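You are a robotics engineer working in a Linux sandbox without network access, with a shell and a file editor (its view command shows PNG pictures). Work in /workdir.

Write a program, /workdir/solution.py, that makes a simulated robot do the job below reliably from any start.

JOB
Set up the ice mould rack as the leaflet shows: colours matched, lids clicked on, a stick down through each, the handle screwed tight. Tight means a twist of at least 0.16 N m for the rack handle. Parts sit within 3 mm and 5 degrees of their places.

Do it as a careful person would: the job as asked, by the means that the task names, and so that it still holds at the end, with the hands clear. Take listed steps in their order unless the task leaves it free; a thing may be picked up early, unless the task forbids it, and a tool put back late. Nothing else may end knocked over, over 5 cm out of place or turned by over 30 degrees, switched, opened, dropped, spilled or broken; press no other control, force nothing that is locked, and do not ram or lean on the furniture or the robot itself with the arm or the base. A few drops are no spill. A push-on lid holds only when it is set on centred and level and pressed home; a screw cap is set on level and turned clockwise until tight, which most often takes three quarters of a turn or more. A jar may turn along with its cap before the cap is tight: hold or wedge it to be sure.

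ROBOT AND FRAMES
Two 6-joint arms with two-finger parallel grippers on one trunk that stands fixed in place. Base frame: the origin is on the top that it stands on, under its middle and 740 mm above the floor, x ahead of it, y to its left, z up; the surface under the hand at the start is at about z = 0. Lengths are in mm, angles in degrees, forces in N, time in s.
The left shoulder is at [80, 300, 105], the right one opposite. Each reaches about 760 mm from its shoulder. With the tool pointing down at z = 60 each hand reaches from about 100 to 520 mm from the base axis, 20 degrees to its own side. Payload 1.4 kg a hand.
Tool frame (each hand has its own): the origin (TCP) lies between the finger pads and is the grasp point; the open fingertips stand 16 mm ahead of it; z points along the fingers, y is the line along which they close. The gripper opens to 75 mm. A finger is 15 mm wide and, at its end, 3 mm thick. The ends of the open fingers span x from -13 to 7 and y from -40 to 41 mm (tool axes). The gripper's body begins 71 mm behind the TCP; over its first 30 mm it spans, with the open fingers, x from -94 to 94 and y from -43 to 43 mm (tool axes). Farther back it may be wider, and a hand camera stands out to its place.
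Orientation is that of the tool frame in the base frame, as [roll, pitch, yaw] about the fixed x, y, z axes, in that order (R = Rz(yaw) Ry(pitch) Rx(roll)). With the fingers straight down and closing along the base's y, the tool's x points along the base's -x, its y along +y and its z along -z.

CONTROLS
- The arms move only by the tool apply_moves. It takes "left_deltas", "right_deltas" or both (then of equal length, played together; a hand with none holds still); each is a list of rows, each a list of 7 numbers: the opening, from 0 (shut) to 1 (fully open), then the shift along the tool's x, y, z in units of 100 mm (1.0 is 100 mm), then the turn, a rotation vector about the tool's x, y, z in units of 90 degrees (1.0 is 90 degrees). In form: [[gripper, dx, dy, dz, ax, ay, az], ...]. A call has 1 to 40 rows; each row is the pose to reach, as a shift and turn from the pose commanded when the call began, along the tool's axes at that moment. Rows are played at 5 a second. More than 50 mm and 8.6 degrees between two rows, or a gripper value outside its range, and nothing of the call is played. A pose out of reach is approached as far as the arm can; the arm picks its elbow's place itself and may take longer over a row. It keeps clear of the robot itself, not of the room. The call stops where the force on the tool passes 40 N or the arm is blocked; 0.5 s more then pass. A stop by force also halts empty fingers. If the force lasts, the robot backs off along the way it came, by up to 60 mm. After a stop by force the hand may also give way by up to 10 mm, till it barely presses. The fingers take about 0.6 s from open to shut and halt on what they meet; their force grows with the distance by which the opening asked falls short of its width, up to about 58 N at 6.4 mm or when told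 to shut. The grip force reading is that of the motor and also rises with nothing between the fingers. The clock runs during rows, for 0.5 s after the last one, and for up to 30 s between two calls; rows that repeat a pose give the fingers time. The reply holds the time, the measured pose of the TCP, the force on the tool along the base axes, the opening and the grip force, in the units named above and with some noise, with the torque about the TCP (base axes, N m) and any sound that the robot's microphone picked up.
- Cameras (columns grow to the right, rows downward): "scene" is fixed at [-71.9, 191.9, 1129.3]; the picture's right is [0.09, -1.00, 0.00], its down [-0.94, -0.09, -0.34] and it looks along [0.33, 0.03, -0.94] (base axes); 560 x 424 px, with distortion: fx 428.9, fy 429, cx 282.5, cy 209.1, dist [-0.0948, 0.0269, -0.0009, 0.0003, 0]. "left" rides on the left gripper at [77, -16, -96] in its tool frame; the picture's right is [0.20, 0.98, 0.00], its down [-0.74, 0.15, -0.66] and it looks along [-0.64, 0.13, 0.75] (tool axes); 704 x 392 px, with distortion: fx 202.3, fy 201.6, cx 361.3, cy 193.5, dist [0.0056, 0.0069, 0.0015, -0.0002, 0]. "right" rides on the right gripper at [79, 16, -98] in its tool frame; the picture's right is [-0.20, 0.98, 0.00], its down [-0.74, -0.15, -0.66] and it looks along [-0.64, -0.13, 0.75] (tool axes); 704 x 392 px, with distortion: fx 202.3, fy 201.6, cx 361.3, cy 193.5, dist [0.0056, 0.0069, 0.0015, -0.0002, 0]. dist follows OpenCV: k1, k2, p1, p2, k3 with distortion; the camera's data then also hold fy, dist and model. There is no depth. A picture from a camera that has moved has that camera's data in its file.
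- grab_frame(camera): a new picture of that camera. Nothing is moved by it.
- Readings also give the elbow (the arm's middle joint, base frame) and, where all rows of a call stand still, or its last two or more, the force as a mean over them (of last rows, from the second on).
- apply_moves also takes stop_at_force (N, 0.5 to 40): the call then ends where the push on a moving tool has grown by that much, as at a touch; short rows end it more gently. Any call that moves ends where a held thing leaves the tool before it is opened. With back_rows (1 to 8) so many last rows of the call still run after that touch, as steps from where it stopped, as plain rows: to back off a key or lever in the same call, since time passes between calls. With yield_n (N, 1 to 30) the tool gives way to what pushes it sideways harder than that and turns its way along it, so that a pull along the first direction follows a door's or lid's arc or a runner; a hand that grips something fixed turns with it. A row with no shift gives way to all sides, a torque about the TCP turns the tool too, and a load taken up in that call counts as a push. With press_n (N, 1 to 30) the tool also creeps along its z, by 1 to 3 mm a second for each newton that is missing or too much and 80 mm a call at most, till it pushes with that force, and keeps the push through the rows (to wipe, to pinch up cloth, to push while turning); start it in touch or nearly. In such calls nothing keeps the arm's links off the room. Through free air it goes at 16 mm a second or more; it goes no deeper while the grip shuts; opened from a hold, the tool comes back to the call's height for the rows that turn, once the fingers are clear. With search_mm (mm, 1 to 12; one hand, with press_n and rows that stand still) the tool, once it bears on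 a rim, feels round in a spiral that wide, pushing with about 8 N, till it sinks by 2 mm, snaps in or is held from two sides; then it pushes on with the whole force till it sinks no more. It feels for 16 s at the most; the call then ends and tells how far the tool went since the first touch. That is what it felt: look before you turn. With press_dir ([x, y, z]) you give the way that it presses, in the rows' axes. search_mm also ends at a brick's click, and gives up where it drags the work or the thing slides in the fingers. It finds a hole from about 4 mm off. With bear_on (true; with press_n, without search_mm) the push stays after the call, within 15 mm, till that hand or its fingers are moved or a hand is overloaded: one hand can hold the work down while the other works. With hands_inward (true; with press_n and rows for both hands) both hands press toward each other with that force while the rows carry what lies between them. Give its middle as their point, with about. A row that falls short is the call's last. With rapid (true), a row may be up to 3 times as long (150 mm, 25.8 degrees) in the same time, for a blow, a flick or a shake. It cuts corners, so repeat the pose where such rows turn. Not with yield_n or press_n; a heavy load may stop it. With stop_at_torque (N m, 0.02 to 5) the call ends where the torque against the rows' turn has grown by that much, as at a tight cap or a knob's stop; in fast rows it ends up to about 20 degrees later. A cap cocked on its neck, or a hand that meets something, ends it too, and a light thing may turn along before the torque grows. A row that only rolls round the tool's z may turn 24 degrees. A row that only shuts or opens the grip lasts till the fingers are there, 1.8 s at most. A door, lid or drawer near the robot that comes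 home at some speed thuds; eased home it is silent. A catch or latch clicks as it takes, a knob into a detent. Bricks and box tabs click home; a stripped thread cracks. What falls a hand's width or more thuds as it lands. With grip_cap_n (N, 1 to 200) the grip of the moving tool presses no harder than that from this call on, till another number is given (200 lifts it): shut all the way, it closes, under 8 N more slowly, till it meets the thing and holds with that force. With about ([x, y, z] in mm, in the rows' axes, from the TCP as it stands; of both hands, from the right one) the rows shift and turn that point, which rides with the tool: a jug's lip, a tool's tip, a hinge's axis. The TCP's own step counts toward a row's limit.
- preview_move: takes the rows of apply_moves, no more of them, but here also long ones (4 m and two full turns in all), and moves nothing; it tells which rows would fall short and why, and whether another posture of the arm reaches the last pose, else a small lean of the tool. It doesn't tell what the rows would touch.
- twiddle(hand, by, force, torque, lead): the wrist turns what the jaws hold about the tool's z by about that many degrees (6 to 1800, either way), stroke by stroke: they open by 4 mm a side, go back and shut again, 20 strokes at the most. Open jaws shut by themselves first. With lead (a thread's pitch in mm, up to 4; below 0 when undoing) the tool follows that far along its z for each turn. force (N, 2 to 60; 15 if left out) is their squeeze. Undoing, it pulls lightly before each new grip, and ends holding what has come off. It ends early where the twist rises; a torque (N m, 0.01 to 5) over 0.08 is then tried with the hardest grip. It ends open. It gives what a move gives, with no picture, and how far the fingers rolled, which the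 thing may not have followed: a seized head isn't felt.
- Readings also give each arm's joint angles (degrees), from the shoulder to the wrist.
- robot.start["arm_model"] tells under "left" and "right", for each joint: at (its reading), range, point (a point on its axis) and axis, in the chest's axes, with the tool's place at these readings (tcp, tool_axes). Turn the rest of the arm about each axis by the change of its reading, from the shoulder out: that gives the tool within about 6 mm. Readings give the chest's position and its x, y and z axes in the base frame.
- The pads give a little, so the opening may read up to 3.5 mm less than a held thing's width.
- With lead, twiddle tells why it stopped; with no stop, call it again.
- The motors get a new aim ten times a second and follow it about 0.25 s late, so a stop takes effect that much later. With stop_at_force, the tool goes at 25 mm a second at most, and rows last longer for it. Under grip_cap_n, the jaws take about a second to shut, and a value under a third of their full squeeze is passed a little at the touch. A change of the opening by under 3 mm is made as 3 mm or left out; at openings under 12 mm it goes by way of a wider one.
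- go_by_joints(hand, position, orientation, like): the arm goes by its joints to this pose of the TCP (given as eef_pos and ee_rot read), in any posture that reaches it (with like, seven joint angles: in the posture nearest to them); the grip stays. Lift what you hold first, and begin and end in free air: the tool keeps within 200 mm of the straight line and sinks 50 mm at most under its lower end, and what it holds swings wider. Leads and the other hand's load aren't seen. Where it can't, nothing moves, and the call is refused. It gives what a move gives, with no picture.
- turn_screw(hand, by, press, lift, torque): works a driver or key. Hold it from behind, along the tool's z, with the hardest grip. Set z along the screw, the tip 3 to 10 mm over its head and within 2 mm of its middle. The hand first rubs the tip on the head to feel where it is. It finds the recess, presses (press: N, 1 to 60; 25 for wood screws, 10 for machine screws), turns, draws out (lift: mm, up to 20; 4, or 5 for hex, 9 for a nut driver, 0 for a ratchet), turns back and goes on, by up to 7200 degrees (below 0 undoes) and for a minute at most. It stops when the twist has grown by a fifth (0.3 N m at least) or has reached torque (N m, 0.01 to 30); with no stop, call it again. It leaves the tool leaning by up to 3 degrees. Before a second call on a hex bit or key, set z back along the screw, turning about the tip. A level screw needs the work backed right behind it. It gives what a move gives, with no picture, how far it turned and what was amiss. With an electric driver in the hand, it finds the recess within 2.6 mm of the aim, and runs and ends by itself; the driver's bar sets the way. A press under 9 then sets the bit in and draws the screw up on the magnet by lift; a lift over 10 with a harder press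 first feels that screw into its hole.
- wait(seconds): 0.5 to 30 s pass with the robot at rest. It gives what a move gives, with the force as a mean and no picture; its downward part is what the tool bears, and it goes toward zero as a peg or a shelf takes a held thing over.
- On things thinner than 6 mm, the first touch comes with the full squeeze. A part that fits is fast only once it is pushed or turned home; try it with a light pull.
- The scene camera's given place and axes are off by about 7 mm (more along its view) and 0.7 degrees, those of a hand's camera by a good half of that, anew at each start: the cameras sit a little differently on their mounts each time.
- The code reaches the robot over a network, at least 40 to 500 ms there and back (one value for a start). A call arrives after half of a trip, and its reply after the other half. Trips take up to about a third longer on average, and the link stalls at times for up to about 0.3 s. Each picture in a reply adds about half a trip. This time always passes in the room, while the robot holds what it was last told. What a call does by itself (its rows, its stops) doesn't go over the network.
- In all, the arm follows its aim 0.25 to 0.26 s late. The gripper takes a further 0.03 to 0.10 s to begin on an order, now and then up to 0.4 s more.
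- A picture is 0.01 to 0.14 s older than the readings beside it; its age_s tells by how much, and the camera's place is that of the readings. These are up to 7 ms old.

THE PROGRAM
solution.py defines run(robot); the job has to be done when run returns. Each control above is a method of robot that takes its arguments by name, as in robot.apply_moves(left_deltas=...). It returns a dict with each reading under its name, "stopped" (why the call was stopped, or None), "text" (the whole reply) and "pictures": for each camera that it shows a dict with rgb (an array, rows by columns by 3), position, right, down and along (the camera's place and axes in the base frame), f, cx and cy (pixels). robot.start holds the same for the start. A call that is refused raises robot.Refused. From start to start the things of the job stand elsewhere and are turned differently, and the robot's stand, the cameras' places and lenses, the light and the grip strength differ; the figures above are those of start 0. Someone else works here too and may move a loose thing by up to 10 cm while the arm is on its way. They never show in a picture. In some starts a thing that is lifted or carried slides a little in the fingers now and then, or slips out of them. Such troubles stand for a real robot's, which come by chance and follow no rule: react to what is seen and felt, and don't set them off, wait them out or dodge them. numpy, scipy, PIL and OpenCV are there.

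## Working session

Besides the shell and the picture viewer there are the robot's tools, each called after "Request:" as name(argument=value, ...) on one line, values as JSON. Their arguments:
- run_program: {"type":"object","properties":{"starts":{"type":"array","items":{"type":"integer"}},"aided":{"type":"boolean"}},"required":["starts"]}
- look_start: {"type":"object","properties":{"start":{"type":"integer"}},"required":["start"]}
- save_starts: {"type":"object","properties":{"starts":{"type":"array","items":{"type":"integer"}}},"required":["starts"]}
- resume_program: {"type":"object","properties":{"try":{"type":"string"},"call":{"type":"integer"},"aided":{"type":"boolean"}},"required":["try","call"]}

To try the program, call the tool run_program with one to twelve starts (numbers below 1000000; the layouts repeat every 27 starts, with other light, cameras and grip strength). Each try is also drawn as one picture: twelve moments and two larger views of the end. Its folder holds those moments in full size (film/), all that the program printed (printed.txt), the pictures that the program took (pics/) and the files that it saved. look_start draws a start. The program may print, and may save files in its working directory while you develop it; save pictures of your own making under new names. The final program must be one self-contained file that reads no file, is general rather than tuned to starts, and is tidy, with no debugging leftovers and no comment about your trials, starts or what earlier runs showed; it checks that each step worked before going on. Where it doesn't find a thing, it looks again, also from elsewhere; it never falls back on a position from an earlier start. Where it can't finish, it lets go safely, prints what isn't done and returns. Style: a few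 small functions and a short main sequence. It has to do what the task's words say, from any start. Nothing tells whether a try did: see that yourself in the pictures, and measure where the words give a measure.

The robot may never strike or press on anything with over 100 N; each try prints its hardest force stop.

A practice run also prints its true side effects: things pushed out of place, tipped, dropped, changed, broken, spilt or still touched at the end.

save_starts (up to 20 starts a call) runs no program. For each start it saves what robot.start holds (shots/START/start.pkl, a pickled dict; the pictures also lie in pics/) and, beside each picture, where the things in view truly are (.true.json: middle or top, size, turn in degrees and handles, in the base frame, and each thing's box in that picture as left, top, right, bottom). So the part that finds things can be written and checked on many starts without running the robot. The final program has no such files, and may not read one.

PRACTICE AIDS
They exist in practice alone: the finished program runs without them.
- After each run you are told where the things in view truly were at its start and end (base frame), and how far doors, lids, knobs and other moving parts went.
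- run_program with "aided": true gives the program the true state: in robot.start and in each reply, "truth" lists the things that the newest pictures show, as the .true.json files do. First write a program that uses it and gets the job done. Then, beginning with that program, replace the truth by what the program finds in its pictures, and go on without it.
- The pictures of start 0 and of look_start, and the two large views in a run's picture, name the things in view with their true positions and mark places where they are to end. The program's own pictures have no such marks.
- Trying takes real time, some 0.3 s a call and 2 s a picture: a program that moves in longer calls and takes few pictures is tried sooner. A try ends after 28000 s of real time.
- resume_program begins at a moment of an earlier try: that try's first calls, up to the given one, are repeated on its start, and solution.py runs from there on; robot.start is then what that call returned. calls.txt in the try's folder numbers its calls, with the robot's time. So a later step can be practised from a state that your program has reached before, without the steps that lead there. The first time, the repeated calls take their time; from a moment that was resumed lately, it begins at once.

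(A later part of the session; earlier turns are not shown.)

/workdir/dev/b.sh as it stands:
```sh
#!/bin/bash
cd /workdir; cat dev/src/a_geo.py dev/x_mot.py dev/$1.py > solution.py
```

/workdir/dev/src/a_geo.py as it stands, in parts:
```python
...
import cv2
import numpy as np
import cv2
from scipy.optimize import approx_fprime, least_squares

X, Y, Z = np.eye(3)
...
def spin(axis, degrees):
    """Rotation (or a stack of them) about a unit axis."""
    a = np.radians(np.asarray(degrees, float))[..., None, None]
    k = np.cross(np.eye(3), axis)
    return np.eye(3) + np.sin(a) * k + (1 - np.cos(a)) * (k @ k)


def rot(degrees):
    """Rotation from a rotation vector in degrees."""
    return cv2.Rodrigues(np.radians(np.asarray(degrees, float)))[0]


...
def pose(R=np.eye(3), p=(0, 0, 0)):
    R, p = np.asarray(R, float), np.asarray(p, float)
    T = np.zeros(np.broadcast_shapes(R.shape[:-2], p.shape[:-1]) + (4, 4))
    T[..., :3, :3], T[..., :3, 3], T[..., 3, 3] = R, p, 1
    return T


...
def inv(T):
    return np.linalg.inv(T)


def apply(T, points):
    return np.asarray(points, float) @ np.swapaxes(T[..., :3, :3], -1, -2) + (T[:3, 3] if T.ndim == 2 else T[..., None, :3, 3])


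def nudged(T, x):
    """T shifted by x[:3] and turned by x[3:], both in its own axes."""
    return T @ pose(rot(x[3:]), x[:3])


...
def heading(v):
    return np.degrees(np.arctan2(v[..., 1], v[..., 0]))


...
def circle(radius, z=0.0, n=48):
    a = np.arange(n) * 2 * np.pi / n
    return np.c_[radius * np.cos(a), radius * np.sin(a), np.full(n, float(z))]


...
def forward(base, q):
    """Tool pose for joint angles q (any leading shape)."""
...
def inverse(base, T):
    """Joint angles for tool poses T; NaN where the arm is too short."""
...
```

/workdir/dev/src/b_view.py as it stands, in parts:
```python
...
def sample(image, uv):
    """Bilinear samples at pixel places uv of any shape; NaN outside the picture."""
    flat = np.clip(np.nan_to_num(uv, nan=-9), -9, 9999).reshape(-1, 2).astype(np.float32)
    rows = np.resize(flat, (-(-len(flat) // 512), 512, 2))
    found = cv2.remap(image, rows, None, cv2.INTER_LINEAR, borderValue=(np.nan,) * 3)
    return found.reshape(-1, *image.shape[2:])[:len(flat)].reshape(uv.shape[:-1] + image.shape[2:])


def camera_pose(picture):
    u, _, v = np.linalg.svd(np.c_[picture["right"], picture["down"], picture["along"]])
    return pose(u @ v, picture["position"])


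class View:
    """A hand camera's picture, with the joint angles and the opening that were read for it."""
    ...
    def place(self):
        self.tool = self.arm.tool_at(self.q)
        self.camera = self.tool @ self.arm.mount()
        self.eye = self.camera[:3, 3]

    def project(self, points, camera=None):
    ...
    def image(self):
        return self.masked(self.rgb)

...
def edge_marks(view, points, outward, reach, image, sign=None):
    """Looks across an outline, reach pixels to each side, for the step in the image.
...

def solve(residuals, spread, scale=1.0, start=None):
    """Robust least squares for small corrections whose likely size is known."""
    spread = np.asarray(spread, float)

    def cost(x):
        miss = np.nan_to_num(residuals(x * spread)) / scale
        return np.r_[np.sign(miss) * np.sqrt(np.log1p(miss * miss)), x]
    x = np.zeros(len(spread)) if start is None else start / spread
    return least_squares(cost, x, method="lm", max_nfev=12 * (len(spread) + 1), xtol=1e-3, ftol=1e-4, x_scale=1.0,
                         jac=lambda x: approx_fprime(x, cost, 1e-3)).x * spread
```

View /workdir/dev/a.png

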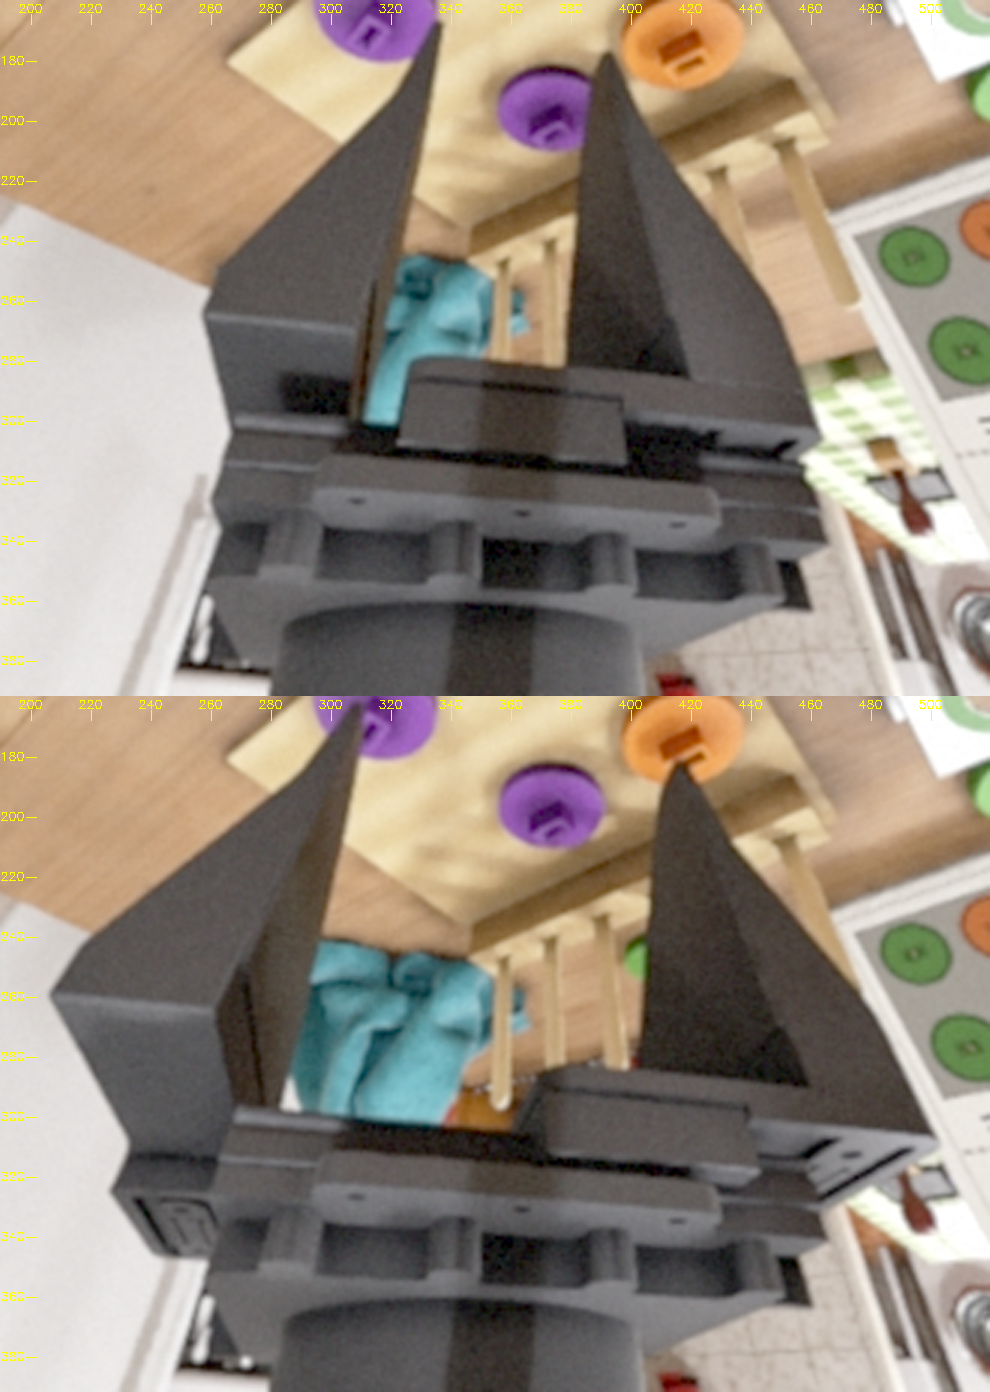

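```bash
cd /workdir; python3 - <<'E'
s=open('dev/src/a_geo.py').read()
s=s.replace("import numpy as np\nimport cv2\n","import numpy as np\n")
s+='''

class ArmModel:
    """Where an arm's tool and camera truly are for given joint readings."""

    SPREAD = np.array([3, 3, 3, 3, 3, 3, 2, 2, 2, 4, 4, 5, 0.5, 0.5, 0.5])

    def __init__(self, base, mount):
        self.base, self.given_mount = np.asarray(base, float), mount
        self.errors = np.zeros(15)  # of the six joints, the foot's place, the camera's place and its turn

    def tool_at(self, q, errors=None):
        errors = self.errors if errors is None else errors
        return forward(self.base + errors[6:9], q + errors[:6])

    def joints_for(self, T):
        return inverse(self.base + self.errors[6:9], T) - self.errors[:6]

    def mount(self, errors=None):
        return nudged(self.given_mount, (self.errors if errors is None else errors)[9:])


def box(low, high):
    return np.array([[x, y, z] for x in (low[0], high[0]) for y in (low[1], high[1]) for z in (low[2], high[2])], float)


def hand_pieces(width):
    """The hand as convex pieces, each given by its corners in the tool's axes."""
    finger = np.array([[-10, 0, 16], [4, 0, 16], [-10, 3, 16], [4, 3, 16], [8, 0, -58], [8, 26, -58], [-70, 0, -58], [-70, 26, -58]], float)
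    return [(finger + width / 2 * Y) * [1, side, 1] for side in (1, -1)] + [box((-90, -60, -130), (-5, 60, -55))]
'''
open('dev/src/a_geo.py','w').write(s)
E
cat > dev/src/c_rack.py <<'E'


# ---------------------------------------------------------------- the rack, and the arms' errors

# In the rack's axes y runs from the green holes to the purple ones, and z = 0 is the table.
PLATE_TOP, HOLE_RADIUS, RING_RADIUS = 50.0, 23.2, 30.7
HOLES = np.array([[x, y, PLATE_TOP] for y in (76, 0, -76) for x in (46, -46)], float)
HOLE_COLOUR = np.repeat([PURPLE, ORANGE, GREEN], 2)
BARE_PLATE = np.array([[x, y, PLATE_TOP] for x, y in ((0, 38), (0, -38), (0, 105), (0, -105), (74, 38), (74, -38), (-74, 38), (-74, -38))], float)


def level_pose(x, y, yaw, z=0.0):
    return pose(spin(Z, yaw), (x, y, z))


def search_rack(view, tops):
    """The likeliest rack pose in a picture and its score; tops is the height of what each hole holds, or 0."""
    cell = 4
    grid = np.stack(np.meshgrid(np.arange(20, 620, cell), np.arange(-420, 580, cell), indexing="ij"), -1)
    radius = np.hypot(*np.mgrid[-11:12, -11:12]) * cell

    def from_above(z):
        return np.nan_to_num(sample(view.tints, view.project(np.dstack([grid, np.full(grid.shape[:2], z)]))))

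    def match(tint, inner, outer):
        inside, around = (radius >= inner) & (radius <= outer), radius > outer + 6
        return cv2.GaussianBlur(cv2.filter2D(tint, -1, inside / inside.sum() - around / around.sum()), (0, 0), 1)

    above = {z: from_above(z or PLATE_TOP) for z in set(tops)}
    maps = [match(above[z][..., colour], 0 if z else 22, 27 if z else 32) for z, colour in zip(tops, HOLE_COLOUR)]
    best = (-9, None)
    for yaw in range(-45, 46, 3):
        steps = np.round(apply(level_pose(0, 0, yaw), HOLES)[:, :2] / cell).astype(int)
        each = np.array([np.roll(found, -step, (0, 1)) for found, step in zip(maps, steps)])
        score = each.mean(0) + np.maximum(each[::2], each[1::2]).min(0)
        at = np.unravel_index(score.argmax(), score.shape)
        best = max(best, (score[at], level_pose(*grid[at], yaw)), key=lambda found: found[0])
    return best


def ring_marks(view, rack, reach, holes):
    """Points on the edges of the holes' coloured rings (rack's axes), with the pixels and normals found for them."""
    colourful = view.image.max(-1) - view.image.min(-1)
    out, found = circle(1), []
    for hole in holes:
        for radius, side in ((RING_RADIUS, 1), (HOLE_RADIUS, -1)):
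            points, ways = HOLES[hole] + radius * out, np.array([out * side, np.cross(Z, out)]) @ rack[:3, :3].T
            uv, normal, step = edge_marks(view, apply(rack, points), ways, reach, colourful, 1)
            good = (step > 12) & (sample(view.tints, uv - normal * 1.5)[:, HOLE_COLOUR[hole]] > 0.5)
            found.append(np.c_[points, uv, normal][good])
    return np.vstack(found)


def misses(view, marks, place, camera=None):
    """How many pixels each mark lies off the outline of a thing at this place."""
    return ((view.project(apply(place, marks[:, :3]), camera) - marks[:, 3:5]) * marks[:, 5:7]).sum(1)


def sight_rack(view, rack, slop):
    """The rack's pose as one picture shows it when the camera's aim may be off by slop degrees, with its marks."""
    middle = np.array([HOLES[:, None] + circle(radius, n=20) for radius in (27, 34, 18)])
    given = rack
    for step, count in ((1.2, int(slop / 1.2)), (0.4, 2)):
        turns = [rot([a * step, b * step, 0]) for a in range(-count, count + 1) for b in range(-count, count + 1)]
        places = view.camera @ pose(turns) @ inv(view.camera) @ rack
        tints = np.nan_to_num(sample(view.tints, view.project(apply(places, middle.reshape(-1, 3))))).reshape(-1, 3, 6, 20, 3)
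        rack = places[(tints[:, :, range(6), :, HOLE_COLOUR].sum((0, 3)) @ [1, -0.5, -0.5]).argmax()]
    for reach in (6, 5, 4, 3, 2, 2):
        marks = ring_marks(view, rack, reach, range(6))
        if len(marks) < 100:
            return None
        rack = nudged(rack, solve(lambda x: misses(view, marks, nudged(rack, x)), [20, 20, 20, 5, 5, 5], reach / 4))
    marks = marks[abs(misses(view, marks, rack)) < 0.8]
    return (view, rack, marks) if len(marks) > 130 and len(np.unique(np.round(marks[:, 1] / 76))) == 3 else None


def fit_arm(arm, sightings, rack, rack_spread):
    """Sets the arm's errors so that all sightings show one level rack. Gives it and each sighting's miss in pixels."""
    corners = box((-70, -100, PLATE_TOP), (70, 100, PLATE_TOP))[::2]
    seen = [apply(inv(view.camera) @ place, corners) for view, place, _ in sightings]
    q = np.array([view.q for view, _, _ in sightings])

    def residuals(x):
        cameras = arm.tool_at(q, x[:15]) @ arm.mount(x[:15])
        return (apply(inv(cameras) @ rack @ level_pose(*x[15:]), corners) - seen).ravel()
    spread, x = np.r_[arm.SPREAD, rack_spread], np.r_[arm.errors, 0, 0, 0]
    for scale in (20, 4, 1):
        x = solve(residuals, spread, scale, x)
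    return x, np.linalg.norm(residuals(x).reshape(len(q), -1, 3), axis=-1).mean(1)
E
cat > dev/h.py <<'E'
"""offline harness"""
import pickle,sys,glob,json,time,os
for f in sorted(glob.glob('/workdir/dev/src/[a-f]_*.py')): exec(compile(open(f).read(),f,'exec'))
np.set_printoptions(precision=2,suppress=True,linewidth=200)
def read_pose(o,h):
    r,p,y=o[h+'_ee_rot']; return pose(spin(Z,y)@spin(Y,p)@spin(X,r),o[h+'_eef_pos'])
def load(run):
    d=pickle.load(open(f'/workdir/runs/{run}/log.pkl','rb')); st=d['start']; arms={}
    for h in ('left','right'):
        a=ArmModel([60,300 if h=='left' else -300,105],inv(read_pose(st,h))@camera_pose(st['pictures'][h])); a.hand=h; arms[h]=a
    views=[]
    for e in d['log']:
        a=arms[e['cam']]; a.q=inverse(a.base,e['T']); a.width=e['grip']; v=View(e['pic'],a); v.tag=e['tag']; v.e=e; views.append(v)
    return st,arms,views
def show(ims,out='/workdir/dev/a.png',cols=2,sc=1,flip=False):
    ims=[cv2.resize(np.ascontiguousarray(i[::-1,::-1] if flip else i),None,fx=sc,fy=sc,interpolation=cv2.INTER_CUBIC if sc>1 else cv2.INTER_AREA) for i in ims]
    H=max(i.shape[0] for i in ims);W=max(i.shape[1] for i in ims); o=np.zeros((-(-len(ims)//cols)*H,cols*W,3),np.uint8)
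    for k,i in enumerate(ims): o[k//cols*H:k//cols*H+i.shape[0],k%cols*W:k%cols*W+i.shape[1]]=i
    cv2.imwrite(out,o[...,::-1])
def big(v,sc): return cv2.resize(v.rgb,None,fx=sc,fy=sc,interpolation=cv2.INTER_CUBIC)
def dots(im,uv,c=(255,255,0),sc=1,r=0):
    for p in np.reshape(uv,(-1,2)):
        if np.isfinite(p).all() and abs(p).max()<5000: cv2.circle(im,tuple(np.int32(np.round((p+.5)*sc-.5)).tolist()),r,c,-1)
RUNS7=[f'007_start{s}' for s in (1,2,3,6,8,11,14,15,16,17,21,24)]
E
cat > dev/t1.py <<'E'
from h import *
for run in RUNS7+['006_start0']:
    st,arms,V=load(run); t=[t for t in st['truth'] if 'rack' in t['name']][0]
    t0=time.process_time()
    f=[search_rack(v,[0]*6) for v in V if v.arm.hand=='left'][:9]
    s,rack=max(f,key=lambda f:f[0])
    print(run,t['centre'][:2],t['yaw']+90,'found',rack[:2,3],heading(rack[:3,0]).round(),[round(float(x[0]),2) for x in f],round(time.process_time()-t0,1))
    for h,a in arms.items():
        t0=time.process_time()
        vs=[v for v in V if v.arm is a and v.tag in('cal','far','near')]
        for it,slop in enumerate((9,2)):
            S=[s for s in (sight_rack(v,rack,slop) for v in vs) if s]
            if not S: break
            x,m=fit_arm(a,S,rack,[40,40,8] if h=='left' else [.01]*3)
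            a.errors=x[:15]; rack=rack@level_pose(*x[15:])
            for v in V: v.place()
            print('  ',h,len(S),'of',len(vs),m.round(1))
        print('     ',a.errors,rack[:2,3],heading(rack[:3,0]).round(1),round(time.process_time()-t0,1))
    pickle.dump(({h:a.errors for h,a in arms.items()},rack),open(f'/workdir/runs/{run}/cal.pkl','wb'))
E
cd dev; python3 t1.py
```

```text
007_start1 [296.0, 238.0] 0.0 found [296. 244.] 0.0 [0.68, 0.81, 0.45, 0.17, 0.09, 0.13, 0.19, 0.75, 0.59] 0.6
   left 12 of 17 [1.4 1.2 1.  1.4 1.1 1.3 2.6 1.8 0.8 0.6 1.4 1.2]
   left 12 of 17 [1.4 1.1 1.  1.3 1.1 1.3 2.6 1.8 0.8 0.6 1.4 1.2]
      [ 2.74 -0.17 -0.23  0.05 -1.71 -0.27  0.16  0.17  0.89  0.14 -2.1   3.58  0.04  0.28  0.22] [297.86 246.05] 2.3 7.5
   right 8 of 14 [2.1 1.2 1.3 2.  2.5 3.2 8.3 2.8]
   right 8 of 14 [2.1 1.2 1.3 2.  2.5 3.2 8.3 2.8]
      [ 1.57  0.84  0.16 -2.06 -1.18 -0.78  8.36  1.57  4.49 -2.42  4.6   7.33 -0.17  0.06  0.11] [297.86 246.05] 2.3 5.8
007_start2 [281.0, 260.0] 0.0 found [192. 240.] -3.0 [0.53, 0.61, 0.34, 0.11, 0.07, 0.08, 0.24, 0.63, 0.65] 0.5
   left 10 of 17 [1.5 0.9 1.5 1.  0.9 0.6 1.1 0.9 1.  0.5]
   left 10 of 17 [1.3 1.  1.2 0.8 1.1 0.7 1.2 0.9 1.2 0.3]
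      [ 4.31 -0.48  0.2   3.42  0.99 -3.21  0.52  0.46 -2.63 -3.35 -0.63  1.11 -0.04  0.24  0.22] [177.7  269.25] 4.6 6.4
   right 6 of 14 [3.8 0.7 3.2 1.3 2.  1.2]
   right 6 of 14 [3.8 0.8 3.2 1.3 2.  1.2]
      [ 2.57  1.72 -1.84 -0.6  -1.71 -2.88  3.46  3.59  2.79 -0.06 -1.12 -5.36 -0.08  0.73  0.51] [177.7  269.25] 4.6 5.1
007_start3 [290.0, 150.0] 0.0 found [308. 128.] 0.0 [0.94, 0.99, 0.18, 0.29, 0.1, 0.11, 0.36, 0.96, 0.82] 0.5
   left 12 of 17 [2.4 1.1 1.3 1.3 0.7 1.  0.6 1.5 1.9 1.2 1.1 1.3]
   left 12 of 17 [2.4 1.1 1.3 1.3 0.7 1.  0.6 1.5 1.9 1.2 1.1 1.3]
      [ 3.47  0.01  0.07  3.37  2.21 -0.43  0.18  0.18 -1.57  2.93  3.09 -9.03  0.41  0.19  0.02] [285.2  168.08] 4.0 6.6
   right 11 of 14 [84.1  8.1 12.6  2.7  1.3  2.2  1.9  2.6  3.7  2.   3.1]
   right 11 of 14 [5.1 5.  3.8 3.  3.  3.  3.1 3.7 3.4 2.9 3.4]
      [ 1.88  1.57 -0.93  0.26  1.13  3.3  12.1   0.72  3.36  6.03  0.77 -7.7  -0.15 -0.07 -0.27] [285.2  168.08] 4.0 6.4
007_start6 [288.0, -47.0] 3.0 found [272.  -8.] 3.0 [0.54, 0.53, 0.2, 0.13, 0.11, 0.09, 0.2, 0.38, 0.44] 0.6
   left 9 of 17 [2.2 1.6 1.3 1.3 1.2 1.2 1.4 1.1 1.2]
   left 12 of 17 [2.  1.  1.2 1.4 1.3 1.4 2.4 1.3 1.3 1.5 1.2 1.3]
      [ 3.15  0.43 -0.77 -3.5   0.06  0.93  0.08  0.11  0.86  1.25 -2.95  0.86 -0.27 -0.22 -0.21] [322.81 -32.51] 6.2 6.1
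      [0. 0. 0. 0. 0. 0. 0. 0. 0. 0. 0. 0. 0. 0. 0.] [322.81 -32.51] 6.2 3.1
007_start8 [282.0, 248.0] 3.0 found [188. 240.] 3.0 [0.58, 0.64, 0.36, 0.32, 0.08, 0.09, 0.23, 0.67, 0.79] 0.6
   left 10 of 17 [0.8 0.8 1.5 0.8 1.  1.5 1.3 1.  1.1 0.6]
   left 10 of 17 [0.8 0.8 1.4 0.8 1.  1.5 1.4 1.  1.1 0.6]
      [ 2.44 -0.14 -0.34  1.16 -0.37  0.09  0.26  0.22 -0.97  1.18  0.49  1.61 -0.3  -0.08 -0.13] [188.63 248.22] 5.3 6.5
   right 5 of 14 [1.9 0.5 0.8 0.6 0.8]
   right 5 of 14 [1.9 0.5 0.8 0.6 0.8]
      [ 1.09  0.73 -0.49 -1.08 -0.76 -3.43  1.81  3.82  2.22 -0.37  0.24  0.79  0.09  0.12 -0.01] [188.63 248.22] 5.3 4.7
007_start11 [240.0, 200.0] 0.0 found [244. 200.] 3.0 [0.68, 0.76, 0.27, 0.26, 0.14, 0.34, 0.26, 0.9, 0.87] 0.6
   left 12 of 17 [1.1 0.6 1.1 1.4 1.5 1.5 1.1 1.1 0.7 1.1 1.1 1. ]
   left 12 of 17 [1.1 0.6 1.  1.4 1.4 1.5 1.1 1.1 0.7 1.1 1.1 1. ]
      [ 2.81 -0.12 -0.34  1.78  1.17  2.01  0.18  0.19 -0.38  1.04 -1.55 -2.86 -0.49 -0.07 -0.04] [238.85 212.78] 2.9 7.4
   right 9 of 14 [8.5 5.  4.5 3.1 4.2 4.5 4.3 4.5 5.2]
   right 10 of 14 [13.9  7.6  4.   3.6  3.9  6.1  3.5  3.8  4.3  3.5]
      [ 0.81  2.21 -0.96  1.69 -1.57 -3.88  9.29  4.4   4.91  3.93  0.27 -9.96  0.57  0.14 -0.23] [238.85 212.78] 2.9 6.4
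007_start14 [287.0, 103.0] 2.0 found [300.  92.] 0.0 [0.69, 0.76, 0.4, 0.13, 0.1, 0.08, 0.3, 0.77, 0.56] 0.6
   left 11 of 17 [2.  1.7 3.3 2.2 2.  1.8 1.9 1.9 2.1 1.7 1.2]
   left 12 of 17 [1.9 1.7 3.4 2.3 1.8 2.  1.9 2.  1.9 2.2 1.7 1.4]
      [ 3.24  0.3   0.65  4.09 -0.66  1.09  0.15  0.15 -0.28  2.33 -1.58  5.27 -0.01  0.19  0.1 ] [277.81 113.48] 5.2 6.9
   right 9 of 14 [3.  4.  3.5 2.  2.5 3.1 2.5 2.9 3.1]
   right 10 of 14 [2.7 4.3 3.3 2.  2.2 2.7 2.3 2.5 2.8 3.2]
      [ 1.7   0.73 -0.14  2.32  0.53 -0.48 12.42 -0.39  2.15 -2.44  0.3   1.36 -0.59  0.04  0.08] [277.81 113.48] 5.2 6.5
007_start15 [290.0, 250.0] 0.0 found [208. 256.] -3.0 [0.58, 0.68, 0.28, 0.13, 0.07, 0.14, 0.19, 0.74, 0.76] 0.6
   left 12 of 17 [12.2 10.5  8.2  9.8  5.1  8.6  8.   6.8  6.2  6.3  4.8  2.3]
   left 12 of 17 [12.3 10.5  8.2  9.9  5.1  8.7  8.   6.8  6.2  6.2  4.9  2.3]
      [ 5.46 -0.63  0.66 -1.78  0.37 -4.53  0.47  0.54  3.77 -2.89  0.91 -2.08 -0.1  -0.1  -0.15] [213.88 271.68] 6.7 6.8
   right 5 of 14 [ 3.1  5.7 10.5  5.5  2.3]
   right 7 of 14 [7.7 4.7 6.8 4.6 9.5 5.4 3.6]
      [ 1.06  0.68 -1.85 -2.38 -0.35 -5.71  3.85  2.32  2.02 -0.57 -2.18  2.13  0.24  0.26  0.03] [213.88 271.68] 6.7 4.9
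007_start16 [309.0, 244.0] 1.0 found [224. 272.] 0.0 [0.37, 0.4, 0.46, 0.33, 0.09, 0.13, 0.23, 0.55, 0.59] 0.6
   left 4 of 17 [0.4 1.2 0.3 5.2]
   left 6 of 17 [0.7 1.7 2.2 0.5 4.3 3.3]
      [ 2.98 -0.49 -0.9  -3.77 -1.51  0.89  0.18  0.26  0.01  1.16 -2.78  2.97 -0.02 -0.15 -0.16] [239.05 249.11] 3.8 6.2
   right 8 of 14 [58.1  3.2  3.7  5.3  3.4  6.7  5.9  1. ]
   right 7 of 14 [4.3 3.3 3.5 4.5 5.9 3.2 1.2]
      [-1.7   1.72 -3.72  1.66  1.33 -5.35  5.21  4.01  3.28  3.88 -2.39  4.53  0.19  0.55  0.09] [239.04 249.11] 3.8 4.9
007_start17 [304.0, 243.0] 3.0 found [300. 244.] 6.0 [0.59, 0.91, 0.53, 0.43, 0.05, 0.15, 0.31, 0.83, 0.51] 0.6
   left 12 of 17 [1.1 1.  1.9 0.9 1.4 0.7 0.8 1.4 0.9 0.7 1.9 1.5]
   left 11 of 17 [1.2 1.1 1.8 0.9 1.4 0.8 0.7 0.9 0.7 1.9 1.5]
      [ 1.82 -0.11 -0.28  1.14 -0.78  1.39  0.11  0.1   0.27  0.05  0.35  3.46 -0.24  0.04  0.07] [301.11 250.57] 4.5 7.5
   right 9 of 14 [ 1.8  2.6  3.3  2.3  2.1  2.  15.2  1.1  2.2]
   right 9 of 14 [ 1.8  2.7  3.2  2.3  2.1  2.  15.2  1.1  2.2]
      [ 0.48  1.08 -0.69 -1.75  2.68  1.1   0.22 -2.69  3.18 -0.93  5.47  6.42 -0.81  0.06  0.11] [301.11 250.57] 4.5 5.7
007_start21 [274.0, 263.0] 1.0 found [180. 248.] 3.0 [0.5, 0.54, 0.45, 0.2, 0.06, 0.14, 0.2, 0.56, 0.62] 0.6
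   left 10 of 17 [0.5 0.9 1.5 0.9 0.7 0.6 1.1 0.8 1.3 0.8]
   left 10 of 17 [0.4 0.9 1.4 0.8 0.8 0.6 1.1 0.8 1.4 0.8]
      [ 4.67 -0.13 -0.47  0.68  0.42  0.28  0.46  0.54 -0.33  4.7   1.22 -7.4  -0.21 -0.1  -0.31] [184.35 272.33] 6.0 6.6
   right 4 of 14 [4.  2.4 5.1 1.6]
   right 5 of 14 [7.  5.8 1.9 5.4 1.2]
      [ 1.05  2.33 -2.28 -1.79 -0.26 -4.95  2.72  3.65  2.91 -0.03  2.78  5.48  0.09  0.54  0.29] [184.35 272.33] 6.0 4.9
007_start24 [286.0, 254.0] 5.0 found [296. 240.] 6.0 [0.41, 0.71, 0.44, 0.17, 0.12, 0.12, 0.23, 0.67, 0.54] 0.6
   left 13 of 17 [1.1 0.6 0.9 1.4 1.3 1.5 1.2 1.6 1.3 0.8 1.2 1.2 0.7]
   left 13 of 17 [1.1 0.6 1.  1.3 1.3 1.5 1.2 1.6 1.3 0.8 1.2 1.2 0.7]
      [ 1.75 -0.12 -0.07  2.38  1.97 -1.4   0.11  0.12  0.1  -0.49 -2.16 -1.04  0.08  0.3   0.23] [277.5 263.3] 6.9 7.5
   right 8 of 14 [2.1 4.  2.8 1.3 2.1 7.3 1.5 1. ]
   right 8 of 14 [2.  4.  2.8 1.3 2.1 7.3 1.5 1. ]
      [ 2.4   1.28 -0.95 -1.67 -0.57  2.02  3.6  -1.48  2.46  1.11 -0.19 -1.58 -0.05  0.03  0.02] [277.5 263.3] 6.9 5.7
006_start0 [298.0, 258.0] 1.0 found [208. 260.] 6.0 [0.69, 0.36, 0.51, 0.44, 0.44, 0.52, 0.68, 0.69, 0.38] 0.6
   left 7 of 10 [0.9 0.5 0.6 0.5 1.  0.7 1. ]
   left 7 of 10 [0.9 0.5 0.5 0.5 1.1 0.7 1. ]
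      [  3.55  -0.06  -0.78  -1.06  -0.68   4.13   0.3    0.33   0.67   0.22  -4.42 -10.78  -0.22  -0.38  -0.18] [215.41 266.92] 4.6 5.2
   right 6 of 10 [5.5 3.9 4.1 3.4 3.8 2.3]
   right 6 of 10 [5.5 3.9 4.1 3.4 3.8 2.3]
      [ 0.32  0.91  0.14 -2.31 -0.17 -4.84  4.06  3.37  2.82  2.83 -1.51 -4.13  0.35  0.27 -0.09] [215.41 266.92] 4.6 5.2
```

```bash
cd /workdir; python3 - <<'E'
s=open('dev/src/b_view.py').read()
i=s.index('def solve(')
s=s[:i]+'''def solve(residuals, spread, scale=1.0, start=None, rounds=4):
    """Robust least squares for small corrections whose likely size is known."""
    spread = np.asarray(spread, float)
    x = np.zeros(len(spread)) if start is None else np.array(start, float)
    for _ in range(rounds):
        miss = residuals(x)
        slope = np.nan_to_num([(residuals(x + step) - miss) / 1e-4 for step in 1e-4 * np.diag(spread)]) / scale
        miss, move = np.nan_to_num(miss) / scale, np.zeros(len(x))
        for _ in range(4):
            weighted = slope / (1 + (miss + move @ slope) ** 2)
            move = -np.linalg.solve(weighted @ slope.T + np.eye(len(x)), weighted @ miss + x / spread)
        x = x + move * spread
    return x
'''
open('dev/src/b_view.py','w').write(s)
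s=open('dev/src/a_geo.py').read()
s=s.replace("from scipy.optimize import approx_fprime, least_squares\n","")
open('dev/src/a_geo.py','w').write(s)
s=open('dev/src/c_rack.py').read()
s=s.replace("[20, 20, 20, 5, 5, 5], reach / 4))","[20, 20, 20, 5, 5, 5], reach / 4, rounds=2))")
open('dev/src/c_rack.py','w').write(s)
E
cd dev; python3 t1.py | grep -v '^   left.*xxx' | awk 'NR%7!=2 && NR%7!=5' | cut -c1-170
```

```text
007_start1 [296.0, 238.0] 0.0 found [296. 244.] 0.0 [0.68, 0.81, 0.45, 0.17, 0.09, 0.13, 0.19, 0.75, 0.59] 0.6
   left 12 of 17 [1.4 1.1 1.1 1.4 1.2 1.3 2.4 1.8 0.9 0.6 1.4 1.2]
      [ 0.04 -0.16 -0.11 -0.05 -1.74 -0.27  0.    0.    1.64  0.04 -2.28  3.69  0.03  0.3   0.25] [294.88 234.64] -0.3 6.8
   right 8 of 14 [1.9 1.9 2.  1.6 1.6 1.3 7.3 1.9]
      [ 0.32  0.63 -0.06 -1.12 -1.2  -0.12 -5.03 -0.77  2.28 -2.96  5.28  5.98 -0.2  -0.16  0.01] [294.88 234.64] -0.3 5.4
007_start2 [281.0, 260.0] 0.0 found [192. 240.] -3.0 [0.53, 0.61, 0.34, 0.11, 0.07, 0.08, 0.24, 0.63, 0.65] 0.5
   left 10 of 17 [1.6 0.9 1.4 1.  0.9 0.6 1.2 1.  0.8 0.5]
      [-0.07 -0.37  0.12  3.47  0.98 -3.1  -0.   -0.   -2.56 -3.07 -0.91  1.03 -0.08  0.17  0.18] [174.42 260.06] 0.1 6.0
   right 6 of 14 [3.2 1.6 2.1 1.4 2.7 2.3]
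      [ 2.31  0.78  0.03 -0.66 -2.68  1.04 -3.01  0.19  0.08  0.52  2.44 -8.2  -0.33  0.42  0.37] [174.42 260.06] 0.1 4.4
007_start3 [290.0, 150.0] 0.0 found [308. 128.] 0.0 [0.94, 0.99, 0.18, 0.29, 0.1, 0.11, 0.36, 0.96, 0.82] 0.6
   left 12 of 17 [2.2 1.  1.2 1.2 0.8 1.  0.6 1.4 2.  1.2 1.  1.3]
      [-0.03 -0.   -0.22  3.62  2.21 -0.44 -0.   -0.   -2.95  2.91  3.13 -9.06  0.42  0.19  0.02] [276.47 154.38] 0.5 6.1
   right 11 of 14 [1.4 2.4 1.6 3.  2.4 1.8 2.7 1.2 1.1 1.9 1.2]
      [  0.36   0.8    0.05   0.52   1.12   4.03  -5.29  -1.59   1.97   4.47  -0.68 -10.94  -0.8   -0.01  -0.08] [276.47 154.38] 0.5 5.8
007_start6 [288.0, -47.0] 3.0 found [272.  -8.] 3.0 [0.54, 0.53, 0.2, 0.13, 0.11, 0.09, 0.2, 0.38, 0.44] 0.5
   left 12 of 17 [1.9 1.  1.2 1.3 1.3 1.4 2.3 1.3 1.4 1.5 1.3 1.4]
      [-0.04  0.5  -0.7  -3.61  0.04  0.94 -0.   -0.    1.93  1.24 -3.47  0.99 -0.32 -0.23 -0.21] [303.97 -47.03] 3.0 5.4
007_start8 [282.0, 248.0] 3.0 found [188. 240.] 3.0 [0.58, 0.64, 0.36, 0.32, 0.08, 0.09, 0.23, 0.67, 0.79] 0.6
   left 10 of 17 [0.8 0.7 1.4 0.8 1.1 1.6 1.4 1.1 1.1 0.5]
   left 10 of 17 [0.8 0.7 1.4 0.8 1.  1.6 1.4 1.1 1.1 0.5]
   right 5 of 14 [1.8 1.8 1.5 0.7 1.4]
   right 5 of 14 [1.8 1.8 1.5 0.7 1.4]
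007_start11 [240.0, 200.0] 0.0 found [244. 200.] 3.0 [0.68, 0.76, 0.27, 0.26, 0.14, 0.34, 0.26, 0.9, 0.87] 0.5
   left 12 of 17 [1.1 0.7 1.  1.4 1.5 1.5 1.1 1.1 0.7 1.2 1.2 0.9]
   left 12 of 17 [1.1 0.7 0.9 1.4 1.5 1.5 1.1 1.1 0.7 1.2 1.2 0.9]
   right 10 of 14 [4.3 1.8 2.2 1.6 1.3 1.7 1.6 1.7 1.3 1.3]
   right 10 of 14 [4.3 1.9 2.2 1.6 1.3 1.7 1.6 1.7 1.3 1.3]
007_start14 [287.0, 103.0] 2.0 found [300.  92.] 0.0 [0.69, 0.76, 0.4, 0.13, 0.1, 0.08, 0.3, 0.77, 0.56] 0.6
   left 11 of 17 [1.9 1.7 3.2 2.2 2.  1.7 1.9 1.9 2.2 1.7 1.2]
   left 12 of 17 [1.8 1.7 3.1 2.3 1.7 2.  1.8 2.  2.  2.3 1.8 1.4]
   right 9 of 14 [1.2 1.4 1.  2.1 2.2 1.4 2.2 1.6 1.3]
   right 10 of 14 [1.1 1.4 1.  2.1 2.2 1.5 2.3 1.4 1.4 2.6]
007_start15 [290.0, 250.0] 0.0 found [208. 256.] -3.0 [0.58, 0.68, 0.28, 0.13, 0.07, 0.14, 0.19, 0.74, 0.76] 0.6
   left 12 of 17 [12.3 10.5  8.1  9.8  4.9  8.5  8.1  7.   6.3  6.4  4.9  2.3]
   left 12 of 17 [12.2 10.4  8.1  9.7  4.7  8.4  8.2  7.   6.4  6.5  4.9  2.3]
   right 8 of 14 [7.5 1.3 2.1 2.2 1.3 2.  2.4 1.1]
   right 8 of 14 [7.5 1.3 2.1 2.2 1.3 2.  2.4 1.1]
007_start16 [309.0, 244.0] 1.0 found [224. 272.] 0.0 [0.37, 0.4, 0.46, 0.33, 0.09, 0.13, 0.23, 0.55, 0.59] 0.6
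   left 4 of 17 [0.4 1.2 0.3 5.3]
   left 6 of 17 [0.8 1.7 1.9 0.5 4.7 3.3]
   right 8 of 14 [83.9  1.7  2.8  1.1  2.   2.1  6.1  0.7]
   right 7 of 14 [1.5 3.1 0.9 2.1 1.6 2.2 1.1]
007_start17 [304.0, 243.0] 3.0 found [300. 244.] 6.0 [0.59, 0.91, 0.53, 0.43, 0.05, 0.15, 0.31, 0.83, 0.51] 0.6
   left 11 of 17 [1.1 1.1 1.9 0.8 1.5 0.8 0.8 0.9 0.7 1.9 1.5]
   left 11 of 17 [1.2 1.1 1.8 0.8 1.4 0.8 0.8 0.9 0.7 1.9 1.5]
   right 9 of 14 [ 3.   3.6  3.9  2.8  3.   2.6 14.5  1.6  2.7]
   right 9 of 14 [ 3.1  3.6  3.9  2.8  3.   2.6 14.5  1.6  2.8]
007_start21 [274.0, 263.0] 1.0 found [180. 248.] 3.0 [0.5, 0.54, 0.45, 0.2, 0.06, 0.14, 0.2, 0.56, 0.62] 0.6
   left 10 of 17 [0.5 0.9 1.5 0.9 0.7 0.6 1.2 0.8 1.3 0.9]
   left 10 of 17 [0.5 0.9 1.5 0.8 0.6 0.6 1.2 0.8 1.4 0.9]
   right 5 of 14 [1.9 5.1 0.7 1.4 3.6]
   right 5 of 14 [1.9 5.1 0.7 1.5 3.5]
007_start24 [286.0, 254.0] 5.0 found [296. 240.] 6.0 [0.41, 0.71, 0.44, 0.17, 0.12, 0.12, 0.23, 0.67, 0.54] 0.6
   left 13 of 17 [1.1 0.6 1.  1.3 1.3 1.6 1.2 1.5 1.3 0.8 1.2 1.2 0.7]
   left 13 of 17 [1.1 0.6 1.  1.3 1.2 1.6 1.2 1.5 1.3 0.8 1.2 1.2 0.7]
   right 7 of 14 [4.3 2.7 2.2 2.8 7.5 1.7 0.7]
   right 8 of 14 [1.9 4.8 2.3 2.  3.4 6.2 1.6 0.5]
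006_start0 [298.0, 258.0] 1.0 found [208. 260.] 6.0 [0.69, 0.36, 0.51, 0.44, 0.44, 0.52, 0.68, 0.69, 0.38] 0.6
   left 7 of 10 [1.  0.5 0.6 0.6 1.1 0.8 0.9]
   left 7 of 10 [0.9 0.6 0.5 0.6 1.1 0.9 0.9]
   right 6 of 10 [2.2 0.9 2.6 1.  2.9 1.7]
   right 6 of 10 [2.2 0.9 2.6 1.  2.8 1.8]
```

```bash
cd /workdir/dev; cat > t2.py <<'E'
from h import *
out={}
for run in RUNS7:
    st,arms,V=load(run); E,rack=pickle.load(open(f'/workdir/runs/{run}/cal.pkl','rb'))
    for h,a in arms.items(): a.errors=E[h]
    for v in V: v.place()
    a=arms['left']; vs=[v for v in V if v.arm is a]
    for i,v in enumerate(vs): v.dir=np.sign(v.q-vs[i-1].q) if i else np.zeros(6)
    S=[s for s in (sight_rack(v,rack,3) for v in vs) if s]
    p=V[0].e['pic']; print(run,p['f'],p['fy'],p['cx'],p['cy'],p['dist'])
    f0,c0,d0=V[0].focal.copy(),V[0].centre.copy(),V[0].dist.copy()
    def res(x):
        o=[]
        for v,pl,m in S:
            v.focal=f0*(1+x[18]/100); v.centre=c0+x[19:21]; v.dist=d0+[x[21]/100,0,0,0,0]
            C=a.tool_at(v.q+x[22:28]*v.dir+x[28:34]*v.q/90,x[:15])@a.mount(x[:15])
            o.append(misses(v,m[::3],rack@level_pose(*x[15:18]),C))
        return o
    for name,ex in (('base',[0]*16),('lens',[3,5,5,2]+[0]*12),('back',[0]*4+[.3]*6+[0]*6),('gain',[0]*10+[2]*6),('all',[3,5,5,2]+[.3]*6+[0]*6)):
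        sp=np.r_[a.SPREAD,40,40,8,np.array(ex)+1e-5]*5
        x=solve(lambda x:np.concatenate(res(x)),sp,2,np.r_[a.errors,np.zeros(19)],3)
        r=res(x); print('  ',name,np.array([np.median(abs(k)) for k in r]).round(1),round(np.median(abs(np.concatenate(r))),2),x[18:][np.array(ex)>0],x[11].round(1))
E
python3 t2.py
```

```text
007_start1 202.3 201.6 361.3 193.5 [ 0.01  0.01  0.   -0.    0.  ]
   base [0.3 0.3 0.4 0.4 0.2 0.3 0.8 0.6 0.3 0.2 0.3 0.3] 0.31 [] 3.0
   lens [0.3 0.3 0.3 0.4 0.2 0.3 0.7 0.5 0.3 0.2 0.3 0.3] 0.3 [-0.59  0.17 -2.8   0.27] 5.0
   back [0.3 0.3 0.3 0.4 0.2 0.3 0.8 0.5 0.3 0.2 0.3 0.2] 0.3 [-0.05 -0.02 -0.03  0.    0.03 -0.03] 2.7
   gain [0.3 0.3 0.3 0.2 0.2 0.3 0.7 0.6 0.3 0.2 0.2 0.3] 0.27 [ 0.12 -0.26 -0.36  0.88  1.66 -0.09] -0.6
   all [0.3 0.3 0.3 0.4 0.2 0.3 0.8 0.4 0.4 0.2 0.3 0.2] 0.29 [-0.62 -0.01 -2.58  0.17 -0.04 -0.03 -0.03 -0.    0.03 -0.02] 4.7
007_start2 202.3 201.6 361.3 193.5 [ 0.01  0.01  0.   -0.    0.  ]
   base [0.3 0.6 0.4 0.2 0.4 0.3 0.2 0.5 0.2 0.4] 0.33 [] 1.5
   lens [0.2 0.6 0.4 0.3 0.4 0.3 0.2 0.5 0.2 0.3] 0.32 [ 0.68 -0.63 -0.31 -0.11] 0.6
   back [0.3 0.3 0.2 0.2 0.2 0.3 0.3 0.3 0.2 0.4] 0.23 [-0.07 -0.1  -0.01 -0.02 -0.09 -0.08] 1.2
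   gain [0.2 0.5 0.3 0.2 0.4 0.3 0.2 0.3 0.1 0.3] 0.27 [-0.22  2.02  0.42 -2.33 -0.3  -0.12] 1.7
   all [0.2 0.3 0.2 0.2 0.2 0.3 0.2 0.3 0.2 0.3] 0.23 [ 0.49 -0.74  0.09 -0.33 -0.08 -0.13 -0.01 -0.01 -0.09 -0.11] 0.5
007_start3 202.3 201.6 361.3 193.5 [ 0.01  0.01  0.   -0.    0.  ]
   base [0.3 0.4 0.3 0.3 0.5 0.4 0.3 0.3 0.9 0.4 0.3 0.5] 0.37 [] -8.5
   lens [0.3 0.3 0.3 0.2 0.5 0.4 0.3 0.3 0.9 0.4 0.4 0.5] 0.37 [-0.46  0.12 -1.14  0.1 ] -7.4
   back [0.5 0.3 0.3 0.4 0.4 0.5 0.3 0.2 0.5 0.2 0.4 0.4] 0.35 [-0.06  0.17  0.09 -0.05 -0.06  0.16] -8.4
   gain [0.4 0.2 0.3 0.3 0.5 0.6 0.4 0.3 0.6 0.3 0.4 0.4] 0.37 [-0.32  0.17  0.23 -0.13 -0.    0.04] -8.3
   all [0.4 0.3 0.2 0.3 0.5 0.6 0.3 0.3 0.4 0.2 0.4 0.4] 0.33 [-1.34  0.27 -1.4  -0.21 -0.05  0.22  0.11 -0.07 -0.06  0.2 ] -5.1
007_start6 202.3 201.6 361.3 193.5 [ 0.01  0.01  0.   -0.    0.  ]
   base [0.4 0.4 0.8 0.4 0.6 0.3 0.7 0.5 0.3 0.5 0.5 0.4] 0.45 [] 1.0
   lens [0.4 0.4 0.8 0.3 0.5 0.3 0.6 0.5 0.3 0.5 0.4 0.4] 0.43 [-0.64 -0.01  0.25  0.01] 2.1
   back [0.4 0.4 0.5 0.3 0.5 0.5 0.6 0.4 0.3 0.2 0.2 0.4] 0.37 [-0.07  0.01  0.05  0.06  0.02  0.02] -0.3
   gain [0.4 0.4 0.8 0.3 0.5 0.2 0.3 0.6 0.2 0.3 0.4 0.2] 0.36 [-0.05 -0.17 -0.69 -1.29 -1.19  0.08] 4.2
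   all [0.4 0.4 0.4 0.3 0.6 0.5 0.5 0.4 0.3 0.2 0.2 0.3] 0.35 [-0.53 -0.07  1.55  0.01 -0.08  0.01  0.05  0.06  0.02  0.01] -0.1
007_start8 202.3 201.6 361.3 193.5 [ 0.01  0.01  0.   -0.    0.  ]
   base [0.3 0.1 0.3 0.4 0.3 0.6 0.4 0.3 0.2 0.3] 0.3 [] 1.2
   lens [0.3 0.2 0.3 0.4 0.3 0.6 0.4 0.3 0.2 0.3] 0.31 [-0.09 -0.15 -0.57  0.12] 1.4
   back [0.2 0.2 0.3 0.1 0.3 0.2 0.3 0.3 0.2 0.2] 0.24 [-0.03  0.11 -0.04  0.02 -0.07 -0.05] 0.5
   gain [0.3 0.2 0.2 0.2 0.4 0.1 0.3 0.2 0.2 0.2] 0.22 [ 0.22  2.84  0.56  0.52 -0.34 -0.05] 1.0
   all [0.2 0.2 0.3 0.2 0.3 0.3 0.3 0.3 0.2 0.2] 0.24 [ 0.47 -0.17  0.71  0.03 -0.03  0.11 -0.04  0.03 -0.08 -0.04] -0.6
007_start11 202.3 201.6 361.3 193.5 [ 0.01  0.01  0.   -0.    0.  ]
   base [0.2 0.3 0.3 0.3 0.4 0.4 0.3 0.4 0.3 0.3 0.3 0.3] 0.33 [] -3.7
   lens [0.2 0.3 0.3 0.3 0.4 0.3 0.3 0.5 0.3 0.3 0.3 0.3] 0.31 [-0.29 -0.47 -1.47  0.12] -2.6
   back [0.2 0.2 0.2 0.3 0.4 0.4 0.3 0.2 0.3 0.3 0.2 0.3] 0.28 [-0.03 -0.04  0.05  0.03  0.04  0.03] -3.6
   gain [0.2 0.2 0.3 0.3 0.4 0.3 0.3 0.4 0.2 0.3 0.3 0.3] 0.3 [ 0.28  0.04 -0.28  0.46  1.12  0.04] -6.1
   all [0.2 0.2 0.2 0.3 0.4 0.3 0.3 0.2 0.3 0.3 0.3 0.3] 0.27 [-0.12 -0.4  -0.94  0.01 -0.02 -0.04  0.05  0.02  0.04  0.04] -2.9
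007_start14 202.3 201.6 361.3 193.5 [ 0.01  0.01  0.   -0.    0.  ]
   base [0.4 0.4 0.8 0.4 0.4 0.8 0.3 0.5 0.6 1.  0.4 0.8] 0.51 [] 5.2
   lens [0.3 0.3 0.7 0.4 0.4 0.8 0.3 0.5 0.6 0.9 0.4 0.8] 0.5 [-0.47 -0.52 -1.32  0.26] 6.4
   back [0.4 0.3 0.6 0.5 0.5 0.4 0.2 0.3 0.4 0.3 0.4 0.6] 0.37 [-0.22  0.16  0.05 -0.06  0.04  0.09] 4.1
   gain [0.4 0.3 0.9 0.3 0.5 1.1 0.3 0.5 0.5 0.8 0.5 0.6] 0.48 [ 0.11  0.82  0.04 -0.91 -0.49  0.14] 6.7
   all [0.4 0.3 0.4 0.4 0.5 0.5 0.2 0.2 0.3 0.3 0.4 0.5] 0.37 [-0.96  0.99 -0.07 -0.22 -0.23  0.18  0.04 -0.06  0.06  0.1 ] 5.9
007_start15 202.3 201.6 361.3 193.5 [ 0.01  0.01  0.   -0.    0.  ]
   base [9.  9.  7.9 7.9 4.2 6.8 1.4 2.1 1.  0.6 0.3 0.7] 1.33 [] -3.8
   lens [10.3  9.4  7.6  9.   1.7  6.   2.2  2.1  0.7  0.9  0.4  1. ] 1.48 [7.23 2.86 3.23 2.98] -19.2
   back [4.5 3.7 4.3 1.4 0.6 6.8 1.2 6.  0.6 0.7 0.7 0.7] 1.18 [-0.3   1.73  0.16 -0.28  0.33 -1.66] -9.8
   gain [2.6 8.9 6.  1.  2.  4.6 2.3 3.1 1.3 0.4 0.6 0.5] 1.28 [-0.83 16.41 -0.13 -3.84 -0.88 -1.22] -15.2
   all [5.6 2.7 4.9 1.1 0.5 7.1 1.3 6.2 0.5 0.7 0.7 0.8] 1.13 [-0.27 -3.29 -0.73  0.58 -0.19  1.51  0.17 -0.2   0.48 -1.65] -9.8
007_start16 202.3 201.6 361.3 193.5 [ 0.01  0.01  0.   -0.    0.  ]
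   base [0.2 0.2 0.3 0.3 0.2 0.4] 0.23 [] 3.3
   lens [0.2 0.1 0.3 0.2 0.2 0.2] 0.22 [ 0.07 -1.29  1.04 -0.14] 2.9
   back [0.2 0.2 0.2 0.2 0.2 0.2] 0.19 [ 0.05  0.15  0.05  0.23 -0.03 -0.04] 3.0
   gain [0.2 0.2 0.2 0.2 0.2 0.1] 0.19 [ 0.01  1.95  0.49 -0.32 -0.84 -0.03] 3.8
   all [0.2 0.2 0.2 0.2 0.2 0.2] 0.19 [ 0.52 -0.74  1.74 -0.14  0.02  0.09  0.05  0.22 -0.04 -0.08] 1.2
007_start17 202.3 201.6 361.3 193.5 [ 0.01  0.01  0.   -0.    0.  ]
   base [0.3 0.3 0.3 0.3 0.5 0.3 0.2 0.4 0.3 0.7 0.5] 0.34 [] 3.1
   lens [0.3 0.3 0.3 0.3 0.5 0.3 0.2 0.3 0.3 0.7 0.5] 0.33 [-0.26 -0.68 -0.76  0.02] 3.6
   back [0.3 0.2 0.2 0.3 0.5 0.2 0.2 0.3 0.2 0.5 0.4] 0.29 [-0.12  0.08 -0.01  0.02  0.01 -0.1 ] 3.1
   gain [0.3 0.3 0.2 0.3 0.4 0.2 0.2 0.4 0.3 0.4 0.2] 0.28 [ 0.22  1.94  0.29 -0.1   0.35 -0.22] 2.1
   all [0.3 0.2 0.2 0.3 0.4 0.2 0.2 0.3 0.3 0.4 0.4] 0.29 [-0.59 -0.55  0.1  -0.11 -0.12  0.08 -0.01  0.02  0.01 -0.11] 4.0
007_start21 202.3 201.6 361.3 193.5 [ 0.01  0.01  0.   -0.    0.  ]
   base [0.2 0.2 0.2 0.2 0.2 0.3 0.2 0.5 0.2 0.3] 0.22 [] -7.8
   lens [0.2 0.2 0.2 0.2 0.2 0.3 0.2 0.4 0.2 0.3] 0.22 [ 0.09 -0.34 -0.47  0.08] -7.8
   back [0.2 0.1 0.2 0.2 0.2 0.3 0.2 0.3 0.2 0.3] 0.21 [-0.05 -0.02  0.02  0.01 -0.01  0.05] -7.7
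   gain [0.2 0.2 0.2 0.2 0.3 0.2 0.1 0.3 0.2 0.2] 0.19 [-0.13  0.91  0.46 -0.04 -0.42 -0.11] -7.1
   all [0.1 0.1 0.2 0.2 0.2 0.3 0.2 0.3 0.2 0.3] 0.21 [ 0.36 -0.34 -0.4   0.19 -0.05 -0.    0.02  0.   -0.    0.06] -8.5
007_start24 202.3 201.6 361.3 193.5 [ 0.01  0.01  0.   -0.    0.  ]
   base [0.3 0.2 0.3 0.4 0.6 0.8 0.5 1.1 0.3 0.3 0.6 0.5 0.3] 0.4 [] -1.1
   lens [0.3 0.2 0.2 0.4 0.5 0.9 0.5 0.9 0.2 0.3 0.5 0.4 0.3] 0.36 [-0.95  0.27 -3.28  0.14] 1.8
   back [0.3 0.4 0.2 0.4 0.7 0.6 0.5 0.8 0.3 0.3 0.6 0.4 0.3] 0.4 [-0.11  0.03  0.01 -0.   -0.04  0.03] -1.1
   gain [0.3 0.1 0.2 0.5 0.6 0.6 0.3 0.3 0.2 0.2 0.6 0.4 0.3] 0.31 [-0.32  1.85  0.64  1.43  1.13 -0.26] -4.2
   all [0.3 0.4 0.2 0.4 0.7 0.6 0.5 0.8 0.2 0.3 0.5 0.3 0.3] 0.37 [-0.48  0.18 -2.3   0.32 -0.09  0.04 -0.   -0.01 -0.03  0.04] 0.3
```

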